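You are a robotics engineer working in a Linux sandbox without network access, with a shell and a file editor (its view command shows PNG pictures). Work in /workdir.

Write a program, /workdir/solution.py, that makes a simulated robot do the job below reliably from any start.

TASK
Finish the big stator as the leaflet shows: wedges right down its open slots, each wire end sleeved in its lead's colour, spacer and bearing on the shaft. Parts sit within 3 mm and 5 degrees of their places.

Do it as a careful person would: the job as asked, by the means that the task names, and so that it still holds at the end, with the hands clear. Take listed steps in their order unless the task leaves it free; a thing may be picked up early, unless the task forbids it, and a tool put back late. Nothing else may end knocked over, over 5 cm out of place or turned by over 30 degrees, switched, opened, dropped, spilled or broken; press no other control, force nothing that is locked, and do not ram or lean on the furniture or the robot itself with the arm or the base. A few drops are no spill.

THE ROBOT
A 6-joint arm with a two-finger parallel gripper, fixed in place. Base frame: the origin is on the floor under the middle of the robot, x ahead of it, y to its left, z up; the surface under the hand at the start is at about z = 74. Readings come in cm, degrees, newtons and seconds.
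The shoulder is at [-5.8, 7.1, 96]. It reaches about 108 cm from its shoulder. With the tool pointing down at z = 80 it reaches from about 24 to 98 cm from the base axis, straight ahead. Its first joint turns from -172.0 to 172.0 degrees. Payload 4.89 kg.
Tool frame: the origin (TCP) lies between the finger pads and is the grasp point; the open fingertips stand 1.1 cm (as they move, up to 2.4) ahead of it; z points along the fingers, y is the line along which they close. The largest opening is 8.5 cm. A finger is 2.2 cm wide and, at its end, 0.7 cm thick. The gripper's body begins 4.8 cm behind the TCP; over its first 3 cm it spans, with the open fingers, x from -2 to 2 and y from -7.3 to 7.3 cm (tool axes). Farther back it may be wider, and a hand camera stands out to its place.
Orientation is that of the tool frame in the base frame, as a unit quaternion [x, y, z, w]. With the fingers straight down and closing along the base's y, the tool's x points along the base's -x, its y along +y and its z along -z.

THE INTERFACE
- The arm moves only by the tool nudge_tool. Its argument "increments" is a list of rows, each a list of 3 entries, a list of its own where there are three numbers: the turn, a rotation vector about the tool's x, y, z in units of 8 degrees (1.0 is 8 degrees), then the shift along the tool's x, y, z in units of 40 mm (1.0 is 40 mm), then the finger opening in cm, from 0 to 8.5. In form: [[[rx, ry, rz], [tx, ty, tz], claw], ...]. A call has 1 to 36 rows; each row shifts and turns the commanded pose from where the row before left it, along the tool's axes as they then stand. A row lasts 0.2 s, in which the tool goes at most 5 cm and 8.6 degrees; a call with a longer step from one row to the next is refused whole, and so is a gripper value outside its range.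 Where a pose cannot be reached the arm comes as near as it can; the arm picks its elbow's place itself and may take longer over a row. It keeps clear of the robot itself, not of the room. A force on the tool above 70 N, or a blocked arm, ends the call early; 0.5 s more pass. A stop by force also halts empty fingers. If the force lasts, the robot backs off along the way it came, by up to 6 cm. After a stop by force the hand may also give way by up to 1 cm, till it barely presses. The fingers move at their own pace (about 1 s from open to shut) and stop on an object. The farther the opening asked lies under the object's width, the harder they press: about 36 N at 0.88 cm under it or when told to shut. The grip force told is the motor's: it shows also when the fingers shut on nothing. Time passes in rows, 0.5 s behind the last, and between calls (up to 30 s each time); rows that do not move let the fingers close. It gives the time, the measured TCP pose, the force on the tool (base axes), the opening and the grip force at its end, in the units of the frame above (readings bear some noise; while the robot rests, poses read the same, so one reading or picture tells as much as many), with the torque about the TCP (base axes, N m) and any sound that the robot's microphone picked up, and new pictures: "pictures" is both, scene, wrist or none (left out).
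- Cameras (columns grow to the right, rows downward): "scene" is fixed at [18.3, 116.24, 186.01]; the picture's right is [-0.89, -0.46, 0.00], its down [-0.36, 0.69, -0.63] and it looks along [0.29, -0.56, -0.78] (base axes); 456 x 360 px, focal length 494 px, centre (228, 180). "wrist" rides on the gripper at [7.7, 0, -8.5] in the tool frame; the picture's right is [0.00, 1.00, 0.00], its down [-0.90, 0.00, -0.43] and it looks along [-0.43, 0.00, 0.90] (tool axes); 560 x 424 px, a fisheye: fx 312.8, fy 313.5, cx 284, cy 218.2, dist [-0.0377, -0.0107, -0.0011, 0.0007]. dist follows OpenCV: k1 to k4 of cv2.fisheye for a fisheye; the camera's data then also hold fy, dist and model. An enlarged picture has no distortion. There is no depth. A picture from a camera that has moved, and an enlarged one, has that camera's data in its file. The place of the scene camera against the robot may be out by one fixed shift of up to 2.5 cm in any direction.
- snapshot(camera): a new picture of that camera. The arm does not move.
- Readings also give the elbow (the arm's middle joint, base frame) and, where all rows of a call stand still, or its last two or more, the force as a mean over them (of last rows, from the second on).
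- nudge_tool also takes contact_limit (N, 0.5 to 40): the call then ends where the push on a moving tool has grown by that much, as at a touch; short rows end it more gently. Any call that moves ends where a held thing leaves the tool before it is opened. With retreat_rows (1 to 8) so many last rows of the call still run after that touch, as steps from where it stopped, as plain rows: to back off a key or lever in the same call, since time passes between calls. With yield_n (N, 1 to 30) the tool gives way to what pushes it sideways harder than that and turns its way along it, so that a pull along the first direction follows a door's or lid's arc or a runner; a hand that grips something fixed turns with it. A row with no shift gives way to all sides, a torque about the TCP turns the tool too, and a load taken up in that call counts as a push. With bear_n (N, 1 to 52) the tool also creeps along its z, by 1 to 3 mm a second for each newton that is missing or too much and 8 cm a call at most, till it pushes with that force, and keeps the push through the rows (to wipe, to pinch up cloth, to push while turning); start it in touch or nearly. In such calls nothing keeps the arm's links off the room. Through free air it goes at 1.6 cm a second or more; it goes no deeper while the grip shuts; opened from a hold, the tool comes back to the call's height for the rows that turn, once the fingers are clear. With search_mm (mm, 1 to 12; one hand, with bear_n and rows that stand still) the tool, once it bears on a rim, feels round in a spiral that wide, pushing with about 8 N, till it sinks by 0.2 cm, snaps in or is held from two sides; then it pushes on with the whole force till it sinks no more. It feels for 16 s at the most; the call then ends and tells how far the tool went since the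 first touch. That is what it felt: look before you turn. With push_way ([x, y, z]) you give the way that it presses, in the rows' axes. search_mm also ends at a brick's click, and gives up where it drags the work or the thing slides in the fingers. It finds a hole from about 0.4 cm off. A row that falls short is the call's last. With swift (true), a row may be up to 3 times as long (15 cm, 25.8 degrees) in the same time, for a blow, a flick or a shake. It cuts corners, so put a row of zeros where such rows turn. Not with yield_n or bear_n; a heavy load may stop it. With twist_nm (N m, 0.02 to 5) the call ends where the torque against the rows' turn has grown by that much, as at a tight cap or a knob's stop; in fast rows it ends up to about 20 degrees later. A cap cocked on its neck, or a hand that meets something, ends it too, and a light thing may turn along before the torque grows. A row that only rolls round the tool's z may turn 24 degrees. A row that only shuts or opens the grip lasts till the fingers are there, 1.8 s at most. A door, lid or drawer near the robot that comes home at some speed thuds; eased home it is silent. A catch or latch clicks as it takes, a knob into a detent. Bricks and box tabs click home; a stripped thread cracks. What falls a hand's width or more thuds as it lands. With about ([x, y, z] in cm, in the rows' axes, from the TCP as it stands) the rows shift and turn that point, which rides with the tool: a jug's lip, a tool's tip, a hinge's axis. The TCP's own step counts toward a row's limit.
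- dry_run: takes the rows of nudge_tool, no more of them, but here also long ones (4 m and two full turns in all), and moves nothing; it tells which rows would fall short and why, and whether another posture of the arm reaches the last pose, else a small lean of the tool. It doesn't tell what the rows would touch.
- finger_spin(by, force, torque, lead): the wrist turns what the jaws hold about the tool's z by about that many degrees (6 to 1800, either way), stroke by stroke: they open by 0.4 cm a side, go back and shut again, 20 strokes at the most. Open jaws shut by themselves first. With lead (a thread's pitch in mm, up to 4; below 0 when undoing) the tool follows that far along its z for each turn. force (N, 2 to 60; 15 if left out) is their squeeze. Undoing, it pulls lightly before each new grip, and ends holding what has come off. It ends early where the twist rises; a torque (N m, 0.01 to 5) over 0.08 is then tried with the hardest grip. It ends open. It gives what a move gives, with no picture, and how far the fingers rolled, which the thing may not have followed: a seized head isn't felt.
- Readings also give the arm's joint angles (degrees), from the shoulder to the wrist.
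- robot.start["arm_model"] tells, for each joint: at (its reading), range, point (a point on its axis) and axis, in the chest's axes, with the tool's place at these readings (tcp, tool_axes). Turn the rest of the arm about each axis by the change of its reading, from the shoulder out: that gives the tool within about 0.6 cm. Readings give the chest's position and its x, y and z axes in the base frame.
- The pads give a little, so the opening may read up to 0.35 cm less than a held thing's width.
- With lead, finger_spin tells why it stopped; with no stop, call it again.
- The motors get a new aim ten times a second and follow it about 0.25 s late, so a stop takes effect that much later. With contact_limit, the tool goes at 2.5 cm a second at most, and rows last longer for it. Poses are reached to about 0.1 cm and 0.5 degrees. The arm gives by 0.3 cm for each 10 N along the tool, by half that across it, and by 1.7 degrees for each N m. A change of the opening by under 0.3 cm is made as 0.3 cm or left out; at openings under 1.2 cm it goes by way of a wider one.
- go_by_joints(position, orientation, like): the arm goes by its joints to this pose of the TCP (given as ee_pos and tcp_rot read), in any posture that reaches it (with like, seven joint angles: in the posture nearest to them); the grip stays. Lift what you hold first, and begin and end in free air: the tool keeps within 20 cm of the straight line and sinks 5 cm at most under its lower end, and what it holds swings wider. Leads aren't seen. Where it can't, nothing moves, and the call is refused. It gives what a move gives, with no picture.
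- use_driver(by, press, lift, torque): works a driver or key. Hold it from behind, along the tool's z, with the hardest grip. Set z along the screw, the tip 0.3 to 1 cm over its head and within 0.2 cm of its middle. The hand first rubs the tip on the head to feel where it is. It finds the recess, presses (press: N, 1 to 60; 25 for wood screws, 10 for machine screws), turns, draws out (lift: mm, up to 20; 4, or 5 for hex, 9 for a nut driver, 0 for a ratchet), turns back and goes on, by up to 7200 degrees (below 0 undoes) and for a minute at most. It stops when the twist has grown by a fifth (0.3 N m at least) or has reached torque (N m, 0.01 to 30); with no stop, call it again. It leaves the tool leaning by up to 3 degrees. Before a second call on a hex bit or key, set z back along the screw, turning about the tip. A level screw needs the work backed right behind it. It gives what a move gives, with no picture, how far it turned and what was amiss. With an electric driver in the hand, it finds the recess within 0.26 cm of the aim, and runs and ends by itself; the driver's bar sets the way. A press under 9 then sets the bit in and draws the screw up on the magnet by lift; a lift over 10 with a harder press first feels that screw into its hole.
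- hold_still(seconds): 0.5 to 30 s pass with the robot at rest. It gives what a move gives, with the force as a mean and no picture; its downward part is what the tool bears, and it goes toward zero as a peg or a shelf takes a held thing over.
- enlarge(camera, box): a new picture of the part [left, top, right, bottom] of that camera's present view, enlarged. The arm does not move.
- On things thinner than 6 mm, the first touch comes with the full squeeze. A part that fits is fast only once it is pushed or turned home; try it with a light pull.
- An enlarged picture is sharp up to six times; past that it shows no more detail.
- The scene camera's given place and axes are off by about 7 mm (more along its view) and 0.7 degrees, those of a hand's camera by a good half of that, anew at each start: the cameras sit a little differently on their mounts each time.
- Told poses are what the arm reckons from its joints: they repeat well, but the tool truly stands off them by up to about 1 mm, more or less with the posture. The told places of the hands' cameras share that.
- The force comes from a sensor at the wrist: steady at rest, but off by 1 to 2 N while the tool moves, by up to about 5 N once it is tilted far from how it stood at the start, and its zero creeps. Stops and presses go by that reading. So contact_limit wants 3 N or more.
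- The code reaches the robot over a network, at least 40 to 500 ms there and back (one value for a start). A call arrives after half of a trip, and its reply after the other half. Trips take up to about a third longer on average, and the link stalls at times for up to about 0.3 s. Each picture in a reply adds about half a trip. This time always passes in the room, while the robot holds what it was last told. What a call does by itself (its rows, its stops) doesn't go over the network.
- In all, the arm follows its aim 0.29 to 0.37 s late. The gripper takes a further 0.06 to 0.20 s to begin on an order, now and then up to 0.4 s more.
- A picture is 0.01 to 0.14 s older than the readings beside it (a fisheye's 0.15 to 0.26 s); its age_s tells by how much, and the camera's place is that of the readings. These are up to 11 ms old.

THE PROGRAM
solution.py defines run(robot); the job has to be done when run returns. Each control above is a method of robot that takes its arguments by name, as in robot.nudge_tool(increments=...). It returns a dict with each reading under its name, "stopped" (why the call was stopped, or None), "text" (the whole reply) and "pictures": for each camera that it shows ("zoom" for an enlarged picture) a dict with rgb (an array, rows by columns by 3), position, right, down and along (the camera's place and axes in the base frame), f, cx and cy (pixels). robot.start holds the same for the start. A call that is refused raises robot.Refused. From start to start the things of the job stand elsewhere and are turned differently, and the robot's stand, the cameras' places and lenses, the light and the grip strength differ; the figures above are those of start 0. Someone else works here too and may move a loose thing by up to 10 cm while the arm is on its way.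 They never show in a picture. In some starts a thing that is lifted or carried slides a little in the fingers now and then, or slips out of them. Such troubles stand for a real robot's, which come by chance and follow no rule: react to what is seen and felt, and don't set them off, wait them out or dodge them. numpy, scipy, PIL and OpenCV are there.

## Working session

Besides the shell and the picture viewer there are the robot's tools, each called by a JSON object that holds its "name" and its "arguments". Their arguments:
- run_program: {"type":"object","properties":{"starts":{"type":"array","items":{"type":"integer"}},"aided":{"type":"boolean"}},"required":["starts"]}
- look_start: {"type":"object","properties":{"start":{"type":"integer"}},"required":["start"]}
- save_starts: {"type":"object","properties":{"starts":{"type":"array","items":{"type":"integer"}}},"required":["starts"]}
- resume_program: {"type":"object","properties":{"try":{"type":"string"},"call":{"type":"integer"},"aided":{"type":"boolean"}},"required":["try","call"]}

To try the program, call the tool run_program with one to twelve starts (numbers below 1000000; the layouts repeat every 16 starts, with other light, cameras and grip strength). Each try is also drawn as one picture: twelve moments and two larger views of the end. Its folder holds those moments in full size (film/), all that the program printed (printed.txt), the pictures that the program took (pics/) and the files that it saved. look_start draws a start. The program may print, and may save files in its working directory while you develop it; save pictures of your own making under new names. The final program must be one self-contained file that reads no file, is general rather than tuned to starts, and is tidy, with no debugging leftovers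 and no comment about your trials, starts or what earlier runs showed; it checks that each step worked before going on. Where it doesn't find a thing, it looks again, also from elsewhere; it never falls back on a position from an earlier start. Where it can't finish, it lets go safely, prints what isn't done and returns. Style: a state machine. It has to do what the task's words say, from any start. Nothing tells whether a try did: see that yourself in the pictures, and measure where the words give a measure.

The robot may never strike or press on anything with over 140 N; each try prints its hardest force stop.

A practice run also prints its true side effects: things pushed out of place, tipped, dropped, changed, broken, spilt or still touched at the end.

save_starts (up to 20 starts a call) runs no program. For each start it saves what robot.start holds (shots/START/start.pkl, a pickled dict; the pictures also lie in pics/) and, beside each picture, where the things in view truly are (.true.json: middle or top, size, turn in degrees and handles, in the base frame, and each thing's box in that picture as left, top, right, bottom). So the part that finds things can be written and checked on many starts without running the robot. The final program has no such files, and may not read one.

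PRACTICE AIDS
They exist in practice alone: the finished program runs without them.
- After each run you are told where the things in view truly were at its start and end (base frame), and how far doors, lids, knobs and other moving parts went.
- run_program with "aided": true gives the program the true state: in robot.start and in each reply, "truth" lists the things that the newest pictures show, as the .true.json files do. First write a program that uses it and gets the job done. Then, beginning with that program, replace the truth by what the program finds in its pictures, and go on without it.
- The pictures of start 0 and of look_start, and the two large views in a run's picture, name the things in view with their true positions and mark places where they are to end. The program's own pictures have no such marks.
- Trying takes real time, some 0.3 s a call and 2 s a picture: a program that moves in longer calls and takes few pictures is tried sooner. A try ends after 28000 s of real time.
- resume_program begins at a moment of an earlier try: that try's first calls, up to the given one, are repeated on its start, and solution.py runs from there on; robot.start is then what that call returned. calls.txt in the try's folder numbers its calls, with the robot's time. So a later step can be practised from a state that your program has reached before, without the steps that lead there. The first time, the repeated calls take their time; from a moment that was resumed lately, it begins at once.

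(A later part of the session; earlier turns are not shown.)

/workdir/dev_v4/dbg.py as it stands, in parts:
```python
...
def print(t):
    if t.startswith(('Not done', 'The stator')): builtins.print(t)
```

{"name": "run_program", "arguments": {"starts": [100,101,102,103,104,105,106,107,108,109,110,111]}}

```text
start 100: the program ran to its end; ended at 1171 s after 573 calls; force stops 0; side effects: none; picture: runs/034_start100/film.png
truly, at the start (base frame, cm): slot wedge middle [67.6, 48.3, 76.2], turned -68.0 degrees; slot wedge middle [58.9, 56.5, 76.2], turned -68.0 degrees; slot wedge middle [60.3, 53.1, 76.2], turned -68.0 degrees; slot wedge middle [61.6, 49.8, 76.2], turned -68.0 degrees; slot wedge middle [63.0, 46.5, 76.2], turned -68.0 degrees; slot wedge middle [63.6, 58.3, 76.2], turned -68.0 degrees; slot wedge middle [64.9, 55.0, 76.2], turned -68.0 degrees; slot wedge middle [66.3, 51.7, 76.2], turned -68.0 degrees; red sleeve middle [52.5, 11.4, 77.3], turned -53.0 degrees; blue sleeve middle [57.1, 5.3, 77.3], turned -53.0 degrees; yellow sleeve middle [50.3, 14.4, 77.3], turned -53.0 degrees; black sleeve middle [54.8, 8.3, 77.3], turned -53.0 degrees; brass spacer middle [76.1, 5.5, 74.5], turned -130.0 degrees; sealed bearing middle [70.9, -2.8, 74.6], turned 136.0 degrees; sleeve peg block middle [53.7, 9.9, 75.5], turned -53.0 degrees
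truly, at the end (base frame, cm): slot wedge middle [61.2, 25.8, 79.9], turned -120.0 degrees; slot wedge middle [57.9, 31.5, 79.9], turned 0.0 degrees; slot wedge middle [58.8, 28.2, 79.9], turned -150.0 degrees; slot wedge middle [67.8, 37.3, 79.9], turned -120.0 degrees; slot wedge middle [58.8, 34.8, 79.9], turned -30.0 degrees; red sleeve middle [63.4, 35.7, 82.9], turned -165.0 degrees; blue sleeve middle [60.6, 33.3, 82.9], turned -115.0 degrees; yellow sleeve middle [60.7, 29.7, 82.9], turned -64.0 degrees; black sleeve middle [63.4, 27.4, 82.9], turned -15.0 degrees; sealed bearing middle [64.5, 31.5, 83.4], turned 147.0 degrees; big unfinished stator middle [64.5, 31.5, 82.1], turned -90.0 degrees; sleeve peg block middle [53.7, 9.9, 75.5], turned -53.0 degrees; slotted wedge block middle [63.3, 52.4, 74.8], turned -68.0 degrees; stator leaflet middle [84.8, 35.2, 87.3], turned -92.0 degrees
The stator is finished.

start 101: the program ran to its end; ended at 1246 s after 722 calls; force stops 0; side effects: none; picture: runs/034_start101/film.png
truly, at the start (base frame, cm): red sleeve middle [62.8, 6.2, 77.3], turned -69.0 degrees; blue sleeve middle [65.5, -0.9, 77.3], turned -69.0 degrees; yellow sleeve middle [61.4, 9.8, 77.3], turned -69.0 degrees; black sleeve middle [64.1, 2.7, 77.3], turned -69.0 degrees; brass spacer middle [74.6, 20.7, 74.5], turned -13.0 degrees; sealed bearing middle [74.1, -1.3, 74.6], turned 70.0 degrees
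truly, at the end (base frame, cm): slot wedge middle [63.8, 28.2, 79.9], turned -150.0 degrees; slot wedge middle [72.8, 37.2, 79.9], turned -120.0 degrees; slot wedge middle [62.9, 31.5, 79.9], turned 0.0 degrees; slot wedge middle [66.2, 25.8, 79.9], turned -120.0 degrees; slot wedge middle [69.5, 38.1, 79.9], turned -90.0 degrees; red sleeve middle [68.4, 35.6, 82.9], turned 146.0 degrees; blue sleeve middle [65.6, 33.3, 82.9], turned -115.0 degrees; yellow sleeve middle [65.6, 29.7, 82.9], turned -65.0 degrees; black sleeve middle [68.5, 27.4, 82.9], turned -15.0 degrees; sealed bearing middle [69.5, 31.5, 83.4], turned 75.0 degrees; big unfinished stator middle [69.5, 31.5, 82.1], turned -90.0 degrees; sleeve peg block middle [63.5, 4.4, 75.5], turned -69.0 degrees; slotted wedge block middle [56.0, 56.8, 74.8], turned -96.0 degrees; stator leaflet middle [94.7, 19.1, 87.3], turned -82.0 degrees
wedge at 90 degrees: it slipped out
wedge at 120 degrees: it slipped out
The stator is finished.

start 102: the program ran to its end; ended at 1123 s after 585 calls; force stops 0; side effects: none; picture: runs/034_start102/film.png
truly, at the start (base frame, cm): red sleeve middle [66.1, 26.3, 77.3], turned -100.0 degrees; blue sleeve middle [64.8, 18.8, 77.3], turned -100.0 degrees; yellow sleeve middle [66.8, 30.0, 77.3], turned -100.0 degrees; black sleeve middle [65.5, 22.5, 77.3], turned -100.0 degrees; brass spacer middle [79.8, 34.9, 74.5], turned -22.0 degrees; sealed bearing middle [77.4, 16.2, 74.6], turned -85.0 degrees; slotted wedge block middle [58.9, 66.5, 74.8], turned -82.0 degrees
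truly, at the end (base frame, cm): slot wedge middle [63.8, 43.2, 79.9], turned -150.0 degrees; slot wedge middle [72.8, 52.3, 79.9], turned -120.0 degrees; slot wedge middle [62.9, 46.5, 79.9], turned 0.0 degrees; slot wedge middle [66.2, 40.8, 79.9], turned -120.0 degrees; slot wedge middle [69.5, 53.2, 79.9], turned -90.0 degrees; red sleeve middle [68.4, 50.6, 82.9], turned -165.0 degrees; blue sleeve middle [65.6, 48.3, 82.9], turned -116.0 degrees; yellow sleeve middle [65.6, 44.7, 82.9], turned -65.0 degrees; black sleeve middle [68.3, 42.4, 82.9], turned -16.0 degrees; sealed bearing middle [69.5, 46.6, 83.4], turned -84.0 degrees; big unfinished stator middle [69.5, 46.5, 82.1], turned -90.0 degrees; sleeve peg block middle [65.8, 24.4, 75.5], turned -100.0 degrees; slotted wedge block middle [58.9, 66.5, 74.8], turned -82.0 degrees; stator leaflet middle [96.2, 40.0, 87.3], turned -90.0 degrees
The stator is finished.

start 103: the program ran to its end; ended at 1456 s after 702 calls; force stops 0; side effects: none; picture: runs/034_start103/film.png
truly, at the start (base frame, cm): red sleeve middle [64.1, 22.9, 77.3], turned -106.0 degrees; blue sleeve middle [61.9, 15.6, 77.3], turned -106.0 degrees; yellow sleeve middle [65.1, 26.5, 77.3], turned -106.0 degrees; black sleeve middle [63.0, 19.2, 77.3], turned -106.0 degrees; brass spacer middle [75.2, 25.0, 74.5], turned 30.0 degrees; sealed bearing middle [82.3, 11.3, 74.6], turned -156.0 degrees
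truly, at the end (base frame, cm): slot wedge middle [62.9, 41.5, 79.9], turned 0.0 degrees; slot wedge middle [72.8, 47.2, 79.9], turned -120.0 degrees; slot wedge middle [63.8, 38.2, 79.9], turned -150.0 degrees; slot wedge middle [69.5, 48.1, 79.9], turned -90.0 degrees; slot wedge middle [66.2, 35.8, 79.9], turned -120.0 degrees; red sleeve middle [68.4, 45.7, 82.9], turned -164.0 degrees; blue sleeve middle [65.6, 43.3, 82.9], turned -115.0 degrees; yellow sleeve middle [65.6, 39.7, 82.9], turned -65.0 degrees; black sleeve middle [68.4, 37.4, 82.9], turned -15.0 degrees; sealed bearing middle [69.5, 41.5, 83.4], turned -165.0 degrees; big unfinished stator middle [69.5, 41.5, 82.1], turned -90.0 degrees; sleeve peg block middle [63.5, 21.1, 75.5], turned -106.0 degrees; slotted wedge block middle [71.4, 60.3, 74.8], turned -101.0 degrees; stator leaflet middle [94.4, 38.5, 87.3], turned -94.0 degrees
wedge at 270 degrees: it slipped out
The stator is finished.

start 104: the program ran to its end; ended at 1030 s after 560 calls; force stops 0; side effects: none; picture: runs/034_start104/film.png
truly, at the start (base frame, cm): slot wedge middle [68.5, 40.9, 76.2], turned -79.0 degrees; slot wedge middle [61.5, 50.6, 76.2], turned -79.0 degrees; slot wedge middle [62.2, 47.1, 76.2], turned -79.0 degrees; slot wedge middle [62.9, 43.5, 76.2], turned -79.0 degrees; slot wedge middle [63.6, 40.0, 76.2], turned -79.0 degrees; slot wedge middle [66.4, 51.5, 76.2], turned -79.0 degrees; slot wedge middle [67.1, 48.0, 76.2], turned -79.0 degrees; slot wedge middle [67.8, 44.5, 76.2], turned -79.0 degrees; red sleeve middle [58.1, 7.4, 77.3], turned -105.0 degrees; yellow sleeve middle [59.1, 11.1, 77.3], turned -105.0 degrees; black sleeve middle [57.1, 3.7, 77.3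], turned -105.0 degrees; brass spacer middle [65.7, 14.5, 74.5], turned 178.0 degrees; sealed bearing middle [87.9, -7.7, 74.6], turned 89.0 degrees; sleeve peg block middle [57.6, 5.6, 75.5], turned -105.0 degrees; big unfinished stator middle [69.5, 26.5, 82.1], turned -90.0 degrees
truly, at the end (base frame, cm): slot wedge middle [66.2, 20.8, 79.9], turned -120.0 degrees; slot wedge middle [63.8, 29.8, 79.9], turned -30.0 degrees; slot wedge middle [63.8, 23.2, 79.9], turned -150.0 degrees; slot wedge middle [72.8, 32.2, 79.9], turned -120.0 degrees; slot wedge middle [62.9, 26.5, 79.9], turned 0.0 degrees; slot wedge middle [69.5, 33.1, 79.9], turned -90.0 degrees; red sleeve middle [68.4, 30.7, 82.9], turned -165.0 degrees; blue sleeve middle [65.6, 28.3, 82.9], turned -115.0 degrees; yellow sleeve middle [65.6, 24.7, 82.9], turned -65.0 degrees; black sleeve middle [68.4, 22.4, 82.9], turned -14.0 degrees; sealed bearing middle [69.5, 26.5, 83.4], turned 104.0 degrees; big unfinished stator middle [69.5, 26.5, 82.1], turned -90.0 degrees; sleeve peg block middle [57.6, 5.6, 75.5], turned -105.0 degrees; slotted wedge block middle [65.0, 45.8, 74.8], turned -79.0 degrees; stator leaflet middle [95.4, 35.5, 87.3], turned -97.0 degrees
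The stator is finished.

start 105: the program ran to its end; ended at 1028 s after 555 calls; force stops 0; side effects: none; picture: runs/034_start105/film.png
truly, at the start (base frame, cm): slot wedge middle [58.9, 59.4, 76.2], turned -69.0 degrees; slot wedge middle [51.7, 64.3, 76.2], turned -69.0 degrees; slot wedge middle [53.0, 60.9, 76.2], turned -69.0 degrees; slot wedge middle [54.3, 57.6, 76.2], turned -69.0 degrees; slot wedge middle [56.4, 66.1, 76.2], turned -69.0 degrees; slot wedge middle [57.7, 62.7, 76.2], turned -69.0 degrees; red sleeve middle [64.9, 12.3, 77.3], turned -77.0 degrees; yellow sleeve middle [64.1, 16.0, 77.3], turned -77.0 degrees; black sleeve middle [65.8, 8.6, 77.3], turned -77.0 degrees; brass spacer middle [71.6, 23.6, 74.5], turned -176.0 degrees; sealed bearing middle [75.3, 4.8, 74.6], turned -97.0 degrees; sleeve peg block middle [65.4, 10.5, 75.5], turned -77.0 degrees
truly, at the end (base frame, cm): slot wedge middle [67.8, 42.3, 79.9], turned -120.0 degrees; slot wedge middle [57.9, 36.5, 79.9], turned 0.0 degrees; slot wedge middle [61.2, 30.8, 79.9], turned -120.0 degrees; slot wedge middle [58.8, 33.2, 79.9], turned -150.0 degrees; red sleeve middle [63.4, 40.6, 82.9], turned -165.0 degrees; blue sleeve middle [60.6, 38.3, 82.9], turned -115.0 degrees; yellow sleeve middle [60.6, 34.8, 82.9], turned -65.0 degrees; black sleeve middle [63.3, 32.4, 82.9], turned -16.0 degrees; sealed bearing middle [64.5, 36.5, 83.4], turned -87.0 degrees; big unfinished stator middle [64.5, 36.5, 82.1], turned -90.0 degrees; sleeve peg block middle [65.4, 10.5, 75.5], turned -77.0 degrees; slotted wedge block middle [54.7, 63.5, 74.8], turned -69.0 degrees; stator leaflet middle [85.3, 42.3, 87.3], turned -89.0 degrees
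The stator is finished.

start 106: the program ran to its end; ended at 1337 s after 626 calls; force stops 0; side effects: none; picture: runs/034_start106/film.png
truly, at the start (base frame, cm): brass spacer middle [72.8, 31.5, 74.5], turned -146.0 degrees; sealed bearing middle [89.1, 38.6, 74.6], turned -87.0 degrees
truly, at the end (base frame, cm): slot wedge middle [55.9, 44.9, 79.9], turned -15.0 degrees; slot wedge middle [60.5, 49.5, 79.9], turned -75.0 degrees; slot wedge middle [55.9, 41.5, 79.9], turned 15.0 degrees; slot wedge middle [60.5, 36.8, 79.9], turned -105.0 degrees; slot wedge middle [57.6, 38.5, 79.9], turned -135.0 degrees; red sleeve middle [58.6, 45.2, 82.9], turned -120.0 degrees; blue sleeve middle [58.3, 41.6, 82.9], turned -139.0 degrees; yellow sleeve middle [60.8, 39.1, 82.9], turned -20.0 degrees; black sleeve middle [64.4, 39.4, 82.9], turned 29.0 degrees; sealed bearing middle [62.3, 43.2, 83.4], turned -71.0 degrees; big unfinished stator middle [62.2, 43.1, 82.1], turned -45.0 degrees; slotted wedge block middle [45.2, 55.7, 74.8], turned -13.0 degrees; sleeve peg block middle [70.7, 16.4, 75.5], turned -59.0 degrees; stator leaflet middle [71.9, 65.0, 87.3], turned -53.0 degrees
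blue sleeve: it slipped out
The stator is finished.

start 107: the program ran to its end; ended at 1258 s after 586 calls; force stops 0; side effects: none; picture: runs/034_start107/film.png
truly, at the start (base frame, cm): slot wedge middle [67.3, -0.1, 76.2], turned -74.0 degrees; slot wedge middle [59.6, 9.0, 76.2], turned -74.0 degrees; slot wedge middle [60.6, 5.5, 76.2], turned -74.0 degrees; slot wedge middle [61.6, 2.1, 76.2], turned -74.0 degrees; slot wedge middle [62.5, -1.4, 76.2], turned -74.0 degrees; slot wedge middle [64.4, 10.3, 76.2], turned -74.0 degrees; slot wedge middle [65.4, 6.9, 76.2], turned -74.0 degrees; slot wedge middle [66.4, 3.4, 76.2], turned -74.0 degrees; red sleeve middle [46.1, -32.4, 77.3], turned -90.0 degrees; blue sleeve middle [46.0, -40.0, 77.3], turned -90.0 degrees; yellow sleeve middle [46.1, -28.6, 77.3], turned -90.0 degrees; black sleeve middle [46.1, -36.2, 77.3], turned -90.0 degrees; brass spacer middle [69.0, -34.6, 74.5], turned 104.0 degrees; sealed bearing middle [62.1, -35.0, 74.6], turned 69.0 degrees; sleeve peg block middle [46.1, -34.3, 75.5], turned -90.0 degrees; big unfinished stator middle [64.5, -23.5, 82.1], turned -90.0 degrees
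truly, at the end (base frame, cm): slot wedge middle [58.8, -20.2, 79.9], turned 150.0 degrees; slot wedge middle [58.8, -26.8, 79.9], turned -150.0 degrees; slot wedge middle [57.9, -23.5, 79.9], turned -180.0 degrees; slot wedge middle [61.2, -17.8, 79.9], turned -60.0 degrees; red sleeve middle [63.5, -19.4, 82.9], turned -165.0 degrees; blue sleeve middle [60.7, -21.7, 82.9], turned -115.0 degrees; yellow sleeve middle [60.7, -25.3, 82.9], turned -65.0 degrees; black sleeve middle [63.4, -27.6, 82.9], turned -16.0 degrees; sealed bearing middle [64.5, -23.5, 83.4], turned 14.0 degrees; big unfinished stator middle [64.5, -23.5, 82.1], turned -90.0 degrees; sleeve peg block middle [46.1, -34.3, 75.5], turned -90.0 degrees; slotted wedge block middle [63.5, 4.4, 74.8], turned -75.0 degrees; stator leaflet middle [89.8, -28.2, 87.3], turned -86.0 degrees
The stator is finished.

start 108: the program ran to its end; ended at 1402 s after 733 calls; force stops 2, the hardest at 74 N; side effects: none; picture: runs/034_start108/film.png
truly, at the start (base frame, cm): slot wedge middle [60.4, 56.5, 76.2], turned -107.0 degrees; slot wedge middle [58.9, 68.3, 76.2], turned -107.0 degrees; slot wedge middle [57.8, 64.9, 76.2], turned -107.0 degrees; slot wedge middle [56.7, 61.5, 76.2], turned -107.0 degrees; slot wedge middle [55.6, 58.0, 76.2], turned -107.0 degrees; slot wedge middle [63.6, 66.8, 76.2], turned -107.0 degrees; slot wedge middle [62.6, 63.4, 76.2], turned -107.0 degrees; slot wedge middle [61.5, 60.0, 76.2], turned -107.0 degrees; red sleeve middle [68.1, 20.5, 77.3], turned -84.0 degrees; blue sleeve middle [68.9, 12.9, 77.3], turned -84.0 degrees; yellow sleeve middle [67.7, 24.2, 77.3], turned -84.0 degrees; black sleeve middle [68.5, 16.7,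 77.3], turned -84.0 degrees; brass spacer middle [80.6, 30.1, 74.5], turned 166.0 degrees; sealed bearing middle [79.4, 19.4, 74.6], turned 41.0 degrees; big unfinished stator middle [69.5, 36.5, 82.1], turned -90.0 degrees; sleeve peg block middle [68.3, 18.6, 75.5], turned -84.0 degrees
truly, at the end (base frame, cm): slot wedge middle [69.5, 43.1, 79.9], turned -90.0 degrees; slot wedge middle [63.8, 33.2, 79.9], turned -150.0 degrees; slot wedge middle [62.9, 36.5, 79.9], turned 0.0 degrees; slot wedge middle [72.8, 42.2, 79.9], turned -120.0 degrees; slot wedge middle [63.8, 39.8, 79.9], turned -30.0 degrees; red sleeve middle [69.2, 40.8, 82.9], turned -104.0 degrees; blue sleeve middle [66.0, 38.9, 82.9], turned 170.0 degrees; yellow sleeve middle [65.2, 35.5, 82.9], turned -50.0 degrees; black sleeve middle [72.5, 39.4, 82.9], turned -163.0 degrees; sealed bearing middle [69.5, 36.5, 83.4], turned 45.0 degrees; big unfinished stator middle [69.5, 36.5, 82.1], turned -90.0 degrees; slotted wedge block middle [59.6, 62.4, 74.8], turned -107.0 degrees; sleeve peg block middle [68.3, 18.6, 75.5], turned -84.0 degrees; stator leaflet middle [96.8, 30.7, 87.3], turned -94.0 degrees
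wedge at 60 degrees: it slipped out
blue sleeve: it doesn't go down
The stator is finished.

start 109: the program ran to its end; ended at 1014 s after 586 calls; force stops 0; side effects: none; picture: runs/034_start109/film.png
truly, at the start (base frame, cm): red sleeve middle [62.4, 22.3, 77.3], turned -94.0 degrees; blue sleeve middle [61.9, 14.7, 77.3], turned -94.0 degrees; black sleeve middle [62.1, 18.5, 77.3], turned -94.0 degrees; brass spacer middle [68.2, 32.4, 74.5], turned -82.0 degrees; sealed bearing middle [74.8, 23.2, 74.6], turned 21.0 degrees
truly, at the end (base frame, cm): slot wedge middle [61.2, 40.8, 79.9], turned -120.0 degrees; slot wedge middle [57.9, 46.5, 79.9], turned 0.0 degrees; slot wedge middle [58.8, 43.2, 79.9], turned -150.0 degrees; slot wedge middle [67.8, 52.2, 79.9], turned -120.0 degrees; slot wedge middle [64.5, 53.1, 79.9], turned -90.0 degrees; red sleeve middle [63.4, 50.6, 82.9], turned -165.0 degrees; blue sleeve middle [60.6, 48.3, 82.9], turned -115.0 degrees; yellow sleeve middle [60.6, 44.7, 82.9], turned -64.0 degrees; black sleeve middle [63.4, 42.3, 82.9], turned -15.0 degrees; sealed bearing middle [64.5, 46.5, 83.4], turned 14.0 degrees; big unfinished stator middle [64.5, 46.5, 82.1], turned -90.0 degrees; sleeve peg block middle [62.3, 20.4, 75.5], turned -94.0 degrees; slotted wedge block middle [62.3, 69.4, 74.8], turned -56.0 degrees; stator leaflet middle [87.4, 52.5, 87.3], turned -80.0 degrees
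spacer: it isn't where it was
The stator is finished.

start 110: the program ran to its end; ended at 1013 s after 555 calls; force stops 0; side effects: none; picture: runs/034_start110/film.png
truly, at the start (base frame, cm): slot wedge middle [58.9, 56.8, 76.2], turned -122.0 degrees; slot wedge middle [60.4, 68.6, 76.2], turned -122.0 degrees; slot wedge middle [58.5, 65.5, 76.2], turned -122.0 degrees; slot wedge middle [56.6, 62.5, 76.2], turned -122.0 degrees; slot wedge middle [54.7, 59.4, 76.2], turned -122.0 degrees; slot wedge middle [64.7, 66.0, 76.2], turned -122.0 degrees; slot wedge middle [62.8, 62.9, 76.2], turned -122.0 degrees; slot wedge middle [60.9, 59.8, 76.2], turned -122.0 degrees; brass spacer middle [72.0, 25.4, 74.5], turned -25.0 degrees; sealed bearing middle [73.8, 12.0, 74.6], turned 102.0 degrees; sleeve peg block middle [57.6, 18.0, 75.5], turned -59.0 degrees; big unfinished stator middle [64.5, 36.5, 82.1], turned -90.0 degrees
truly, at the end (base frame, cm): slot wedge middle [58.8, 33.2, 79.9], turned -150.0 degrees; slot wedge middle [61.2, 30.8, 79.9], turned -120.0 degrees; slot wedge middle [57.9, 36.5, 79.9], turned 0.0 degrees; red sleeve middle [63.3, 40.6, 82.9], turned -165.0 degrees; blue sleeve middle [60.6, 38.3, 82.9], turned -115.0 degrees; yellow sleeve middle [60.6, 34.7, 82.9], turned -65.0 degrees; black sleeve middle [63.4, 32.3, 82.9], turned -15.0 degrees; sealed bearing middle [64.5, 36.5, 83.4], turned 105.0 degrees; big unfinished stator middle [64.5, 36.5, 82.1], turned -90.0 degrees; sleeve peg block middle [57.6, 18.0, 75.5], turned -59.0 degrees; slotted wedge block middle [59.7, 62.7, 74.8], turned -122.0 degrees; stator leaflet middle [90.3, 41.3, 87.3], turned -92.0 degrees
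The stator is finished.

start 111: the program ran to its end; ended at 1308 s after 683 calls; force stops 0; side effects: none; picture: runs/034_start111/film.png
truly, at the start (base frame, cm): slot wedge middle [62.3, 58.4, 76.2], turned -66.0 degrees; slot wedge middle [53.3, 66.2, 76.2], turned -66.0 degrees; slot wedge middle [54.8, 62.9, 76.2], turned -66.0 degrees; slot wedge middle [56.2, 59.6, 76.2], turned -66.0 degrees; slot wedge middle [57.7, 56.4, 76.2], turned -66.0 degrees; slot wedge middle [57.9, 68.3, 76.2], turned -66.0 degrees; slot wedge middle [59.3, 65.0, 76.2], turned -66.0 degrees; slot wedge middle [60.8, 61.7, 76.2], turned -66.0 degrees; yellow sleeve middle [48.1, 30.9, 77.3], turned -93.0 degrees; brass spacer middle [57.2, 23.2, 74.5], turned 120.0 degrees; sealed bearing middle [80.5, 18.0, 74.6], turned -155.0 degrees; sleeve peg block middle [47.8, 25.2, 75.5], turned -93.0 degrees; big unfinished stator middle [64.5, 41.5, 82.1], turned -90.0 degrees
truly, at the end (base frame, cm): slot wedge middle [58.8, 44.8, 79.9], turned -30.0 degrees; slot wedge middle [67.8, 47.2, 79.9], turned -120.0 degrees; slot wedge middle [58.8, 38.2, 79.9], turned -150.0 degrees; slot wedge middle [57.9, 41.5, 79.9], turned 0.0 degrees; red sleeve middle [47.9, 27.1, 77.3], turned -93.0 degrees; blue sleeve middle [60.6, 43.3, 82.9], turned -114.0 degrees; yellow sleeve middle [48.1, 30.9, 77.3], turned -93.0 degrees; black sleeve middle [47.7, 23.3, 77.3], turned -93.0 degrees; sealed bearing middle [64.5, 41.5, 83.4], turned 115.0 degrees; big unfinished stator middle [64.5, 41.5, 82.1], turned -90.0 degrees; sleeve peg block middle [47.8, 25.2, 75.5], turned -93.0 degrees; slotted wedge block middle [57.8, 62.3, 74.8], turned -66.0 degrees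; stator leaflet middle [88.1, 47.0, 87.3], turned -102.0 degrees
survey: can't tell the leads' colours
survey: can't find the stator
survey: can't tell the leads' colours
survey: can't find the stator
red sleeve: can't find it, or can't get at it
red sleeve: can't find it, or can't get at it
red sleeve: can't find it, or can't get at it
red sleeve: can't find it, or can't get at it
Not done: red sleeve, black sleeve, yellow sleeve
```

```bash
cd /workdir
ls runs/034_start108/pics | head -16 | tr '\n' ' '; echo; ls runs/034_start111/pics | head -30 | tr '\n' ' '; python3 - <<'EOF'
import cv2,glob,numpy as np
def z(r): return sorted(glob.glob(f'runs/034_start{r}/pics/*zoom*.png'))
a,b=z(108),z(111)
ims=[cv2.resize(cv2.imread(f),(400,400)) for f in (a[0],a[-1],b[0],b[-1])]
cv2.imwrite('m.png',np.hstack(ims)); print(a[0],a[-1],b[0],b[-1])
EOF
```

```text
000_scene.json 000_scene.png 000_wrist.json 000_wrist.png 001_scene.json 001_scene.png 003_wrist.json 003_wrist.png 005_zoom.json 005_zoom.png 008_zoom.json 008_zoom.png 010_zoom.json 010_zoom.png 013_zoom.json 013_zoom.png 
000_scene.json 000_scene.png 000_wrist.json 000_wrist.png 001_scene.json 001_scene.png 003_wrist.json 003_wrist.png 005_zoom.json 005_zoom.png 008_zoom.json 008_zoom.png 011_zoom.json 011_zoom.png 013_zoom.json 013_zoom.png 021_wrist.json 021_wrist.png 023_scene.json 023_scene.png 025_wrist.json 025_wrist.png 027_zoom.json 027_zoom.png 030_zoom.json 030_zoom.png 032_zoom.json 032_zoom.png 035_zoom.json 035_zoom.png runs/034_start108/pics/005_zoom.png runs/034_start108/pics/788_zoom.png runs/034_start111/pics/005_zoom.png runs/034_start111/pics/704_zoom.png
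```

View /workdir/m.png

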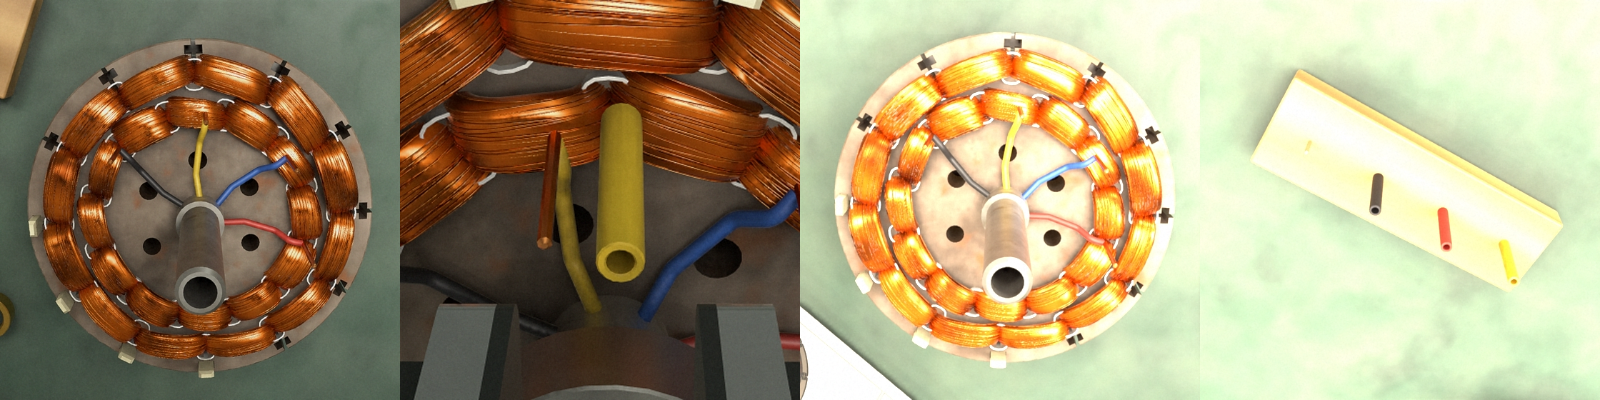

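```bash
cd /workdir; wc -l dev/p*.py solution.py
```

```text
   287 dev/p1_vision.py
   411 dev/p2_parts.py
   263 dev/p3_hand.py
   638 dev/p4_job.py
  1569 solution.py
  3168 total
```

```bash
cd /workdir; cat dev/p1_vision.py
```

```text
"""Finishes the rewound stator as its leaflet shows: wedges, spacer, bearing, sleeves.

Lengths are in cm and angles in degrees. The hand camera is calibrated on the stator;
each part is then measured where it stands, again in the fingers, and set in by sight
and touch.
"""
from dataclasses import dataclass
from functools import lru_cache
from itertools import product

import cv2
import numpy as np
from scipy import ndimage
from scipy.optimize import least_squares, linear_sum_assignment
from scipy.spatial.transform import Rotation

UP = np.array([0.0, 0.0, 1.0])

# The stator: origin in the middle of the core's top, x to the back, heights over the core.
CORE_HEIGHT = 6.5
CORE_R = 7.0
SHAFT_TOP, SHAFT_BORE = 8.45, 0.487
VENT_CIRCLE, VENT_R = 2.344, 0.362
SLOT_IN, SLOT_OUT, SLOT_HALF = 6.47, 6.79, 0.339
SLOT_R = (SLOT_IN + SLOT_OUT) / 2
WIRE_R, WIRE_TIP = 4.25, 3.37
WIRE_ANGLES = (105, 155, 205, 255)
WINDING_TOP, SHOULDER_TOP = 0.74, 1.25
CORE_BOTTOM, STAND_HALF = -2.4, 5.1

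# The leaflet's order.
SLOT_ORDER = (60, 90, 120, 270, 150, 180, 210, 240)
SLEEVE_ORDER = ("blue", "red", "black", "yellow")


class Retry(Exception):
    """A step didn't work; the task starts over."""


# ---------------------------------------------------------------- geometry

def heading(angle):
    """The level unit vector(s) at this angle."""
    a = np.radians(angle)
    return np.stack([np.cos(a), np.sin(a), np.zeros_like(a)], -1)


def bearing_of(v):
    return float(np.degrees(np.arctan2(v[1], v[0])))


def wrap(angle, period=360.0):
    return (angle + period / 2) % period - period / 2


def turn(rotvec):
    return Rotation.from_rotvec(rotvec, degrees=True).as_matrix()


def unit(v):
    return v / np.maximum(np.linalg.norm(v, axis=-1, keepdims=True), 1e-12)


def pointing_down(yaw, lean=0.0):
    """Tool axes with the fingers down and the camera looking toward `yaw`.

    A positive lean turns the camera's view toward straight down.
    """
    return turn(UP * yaw) @ np.diag([-1.0, 1.0, -1.0]) @ turn([0, lean, 0])


def circle(centre, radius, n):
    """Points of a level circle and their outward normals."""
    out = heading(np.arange(n) * 360.0 / n)
    return np.asarray(centre) + radius * out, out


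# ---------------------------------------------------------------- pictures

class View:
    """A picture with its camera.

    `mount` corrects the told camera: a shift and a turn in its own axes, and the
    focal length in per cent.
    """

    def __init__(self, picture, mount=None):
        self.picture = picture
        self.rgb = picture.get("rgb")
        u, _, vt = np.linalg.svd(np.stack([picture[k] for k in ("right", "down", "along")], 1))
        self.told_axes, self.told_at = u @ vt, np.asarray(picture["position"], float)
        self.centre = np.array([picture["cx"], picture["cy"]])
        self.dist = picture["dist"] if picture.get("model") == "fisheye" else None
        self.correct(np.zeros(7) if mount is None else mount)

    def correct(self, mount):
        self.at = self.told_at + self.told_axes @ mount[:3]
        self.axes = self.told_axes @ turn(mount[3:6])
        f = self.picture["f"]
        self.f = np.array([f, self.picture.get("fy", f)]) * (1 + mount[6] / 100)
        return self

    def project(self, points):
        c = (np.asarray(points, float) - self.at) @ self.axes
        if self.dist is None:
            return self.centre + self.f * c[..., :2] / np.maximum(c[..., 2:], 1e-3)
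        r = np.maximum(np.linalg.norm(c[..., :2], axis=-1, keepdims=True), 1e-9)
        t = np.arctan2(r, c[..., 2:])
        bent = t * np.polyval([*self.dist[::-1], 1.0], np.minimum(t, 1.3) ** 2)
        return self.centre + self.f * bent * c[..., :2] / r

    def shows(self, pixels, margin=2):
        h, w = self.rgb.shape[:2]
        return ((pixels > margin) & (pixels < np.array([w, h]) - margin)).all(-1)

    def plan(self, centre, half, step, yaw=0.0):
        """The picture laid on the level plane through `centre`, and the points of that plane."""
        g = np.arange(-round(half / step), round(half / step) + 1) * step
        points = centre + g[:, None, None] * heading(yaw) + g[:, None] * heading(yaw + 90)
        return sample(self.rgb, self.project(points), cv2.BORDER_CONSTANT), points


def sample(image, pixels, border=cv2.BORDER_REPLICATE):
    """The image at a 2-d array of pixel places."""
    p = np.clip(pixels - 0.5, -1e4, 1e4).astype(np.float32)
    return cv2.remap(image.astype(np.float32), p[..., 0], p[..., 1], cv2.INTER_LINEAR, borderMode=border)


def grey(rgb):
    return rgb.astype(np.float32).mean(-1)


def log_ratio(rgb, a, b):
    """How much channel a outweighs channel b, whatever the brightness."""
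    return np.log((rgb[..., a] + 8.0) / (rgb[..., b] + 8.0)).astype(np.float32)


def blurred(image, sigma):
    return cv2.GaussianBlur(image, None, sigma)


def peak(score):
    return np.unravel_index(np.argmax(score), score.shape)


def area_mean(image, mask):
    return cv2.filter2D(image, -1, (mask / mask.sum()).astype(np.float32))


def polar_grid(half, step):
    g = np.arange(-round(half / step), round(half / step) + 1) * step
    x, y = np.meshgrid(g, g, indexing="ij")
    return np.hypot(x, y), np.degrees(np.arctan2(y, x))


def find_edges(image, pixels, normals, reach):
    """The steepest rise of the image along each normal within `reach` pixels, and its slope.

    With a colour image, the steepest change of either sign counts.
    """
    steps = np.arange(-reach - 1.5, reach + 1.51, 0.5)
    along = np.stack([-normals[:, 1], normals[:, 0]], 1)
    line = pixels[:, None] + steps[None, :, None] * normals[:, None]
    profile = sum(sample(image, line + k * along[:, None]) for k in (-1.5, 0, 1.5)) / 3
    slope = 2 * ndimage.gaussian_filter1d(profile, 1.6, axis=1, order=1)
    if slope.ndim == 3:
        slope = np.linalg.norm(slope, axis=2)
    rows = np.arange(len(pixels))
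    i = np.argmax(slope[:, 3:-3], 1) + 3
    a, b, c = slope[rows, i - 1], slope[rows, i], slope[rows, i + 1]
    offset = steps[i] + 0.5 * np.clip(0.5 * (a - c) / np.minimum(a - 2 * b + c, -1e-9), -1, 1)
    return pixels + offset[:, None] * normals, np.where((b >= a) & (b >= c), b, 0.0)


def level_normals(view, points, outward):
    """Picture normals of level edges that face `outward`."""
    pixels = view.project(points)
    along = unit(view.project(points + 0.01 * np.cross(UP, outward)) - pixels)
    normals = np.stack([along[:, 1], -along[:, 0]], 1)
    side = np.sum(normals * (view.project(points + 0.01 * outward) - pixels), 1)
    return pixels, normals * np.sign(side)[:, None]


# ---------------------------------------------------------------- the stator

def find_stator(view, centre, half):
    """Where the ring of copper windings lies in the picture, or None."""
    step = 0.3
    rgb, points = view.plan(centre, half, step)
    copper = (np.clip((log_ratio(rgb, 0, 1) - 0.15) / 0.3, 0, 1)
              * np.clip((log_ratio(rgb, 1, 2) - 0.1) / 0.3, 0, 1))
    r, angle = polar_grid(9.6, step)
    ring = np.min([area_mean(copper, (r > 3.8) & (r < 6.2) & (abs(wrap(angle - a)) < 60))
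                   for a in range(0, 360, 60)], 0)
    score = ring - 0.7 * area_mean(copper, r < 2.7) - 0.7 * area_mean(copper, (r > 7.5) & (r < 9.5))
    return points[peak(score)] if score.max() > 0.3 else None


def stator_edges(slots):
    """Points on the edges of the stator's dark openings, and their normals, in its own frame."""
    edges = [circle(VENT_CIRCLE * heading(a), VENT_R, 16) for a in range(30, 360, 60)]
    edges.append(circle(UP * SHAFT_TOP, SHAFT_BORE, 32))
    for angle in slots:
        out, side = heading(angle), heading(angle + 90)
        for s in (-1, 1):
            for r in np.linspace(SLOT_IN, SLOT_OUT, 7)[2:5]:
                edges.append(([r * out + s * SLOT_HALF * side], [s * side]))
            for w in (0.6 * s * SLOT_HALF, 0.75 * s * SLOT_HALF):
                edges.append(([SLOT_OUT * out + w * side, SLOT_IN * out + w * side], [out, -out]))
    return np.vstack([e[0] for e in edges]), np.vstack([e[1] for e in edges])


def match_stator(view, centre, yaws):
    """The middle and yaw that lay the vents and open slots best on dark spots of the picture."""
    step, reach = 0.06, 26
    rgb, points = view.plan(centre, 9.0, step)
    light = np.log(rgb.max(-1) + 12)
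    dark = blurred(light, 0.45 / step) - blurred(light, 0.12 / step)
    dark = np.clip(dark, -0.1, 0.5)
    spots = np.vstack([VENT_CIRCLE * heading(np.arange(30, 360, 60.0)),
                       SLOT_R * heading(np.array(SLOT_ORDER, float))])
    mid = len(dark) // 2
    best = (-1.0, None, None)
    for yaw in yaws:
        cells = np.round((spots @ turn(UP * yaw).T)[:, :2] / step).astype(int) + mid
        score = sum(dark[i - reach:i + reach + 1, j - reach:j + reach + 1] for i, j in cells) / len(cells)
        if score.max() > best[0]:
            i, j = peak(score)
            best = (score.max(), points[mid - reach + i, mid - reach + j], yaw)
    return best


def see_stator_edges(view, centre, yaw, slots, reach):
    """The stator's edge points (own frame) that the picture shows, their pixels and normals."""
    own, outward = stator_edges(slots)
    axes = turn(UP * yaw)
    pixels, normals = level_normals(view, centre + own @ axes.T, outward @ axes.T)
    found, slope = find_edges(grey(view.rgb), pixels, normals, reach)
    good = (slope > 5) & view.shows(pixels)
    return own[good], found[good], normals[good]


def edge_misfit(view, centre, yaw, seen):
    own, found, normals = seen
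    return np.sum((view.project(centre + own @ turn(UP * yaw).T) - found) * normals, 1)


def calibrate(views, rough, height_spread):
    """The stator's pose and the camera's mount error, from views all round it."""
    for view in views:
        view.correct(np.zeros(7))
    yaw = match_stator(views[0], rough, np.arange(0, 360, 1.5))[2]
    seen = []
    for view in views:
        _, centre, own_yaw = match_stator(view, rough, yaw + np.arange(-3, 3.1, 0.75))
        pose = np.r_[centre, own_yaw, 0, 0]

        def tipped(x, view=view):
            """The view swung about the stator, which shifts the shaft's top against the core."""
            swing = turn([x[4], x[5], 0])
            view.correct(np.zeros(7))
            view.at, view.axes = x[:3] + swing @ (view.at - x[:3]), swing @ view.axes
            return view

        for reach in (7, 5, 3, 2):
            edges = see_stator_edges(tipped(pose), pose[:3], pose[3], SLOT_ORDER, reach)
            if len(edges[0]) < 80:
                raise Retry("the stator doesn't show well")
            pose = least_squares(lambda x: np.r_[edge_misfit(tipped(x), x[:3], x[3], edges), x[4:] * 0.3],
                                 pose, loss="cauchy", f_scale=reach / 5).x
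        seen.append(edges)

    spread = np.array([0.5, 0.5, 0.5, 0.8, 0.8, 0.8, 0.3])

    def misfit(x):
        sway = x[11:].reshape(-1, 3)
        edges = [edge_misfit(v.correct(x[4:11]), x[:3] + s, x[3], e) for v, s, e in zip(views, sway, seen)]
        return np.r_[np.concatenate(edges), 0.3 * x[4:11] / spread, 0.3 * x[11:] / 0.015,
                     0.3 * (x[2] - rough[2]) / height_spread]

    x = least_squares(misfit, np.r_[rough, yaw, np.zeros(7 + 3 * len(views))], loss="soft_l1", f_scale=0.5).x
    x = least_squares(misfit, x, loss="cauchy", f_scale=0.5).x
    errors = np.split(np.abs(misfit(x)), np.cumsum([len(e[0]) for e in seen]))[:-1]
    if max(np.median(e) for e in errors) > 0.45 or np.abs(x[11:]).max() > 0.15:
        raise Retry("the views of the stator don't agree")
    log('calibrated', x[:4], x[4:11], [np.median(e) for e in errors], np.abs(x[11:]).max())  #dbg
    return level(x[:3], x[3]), x[4:11]
```

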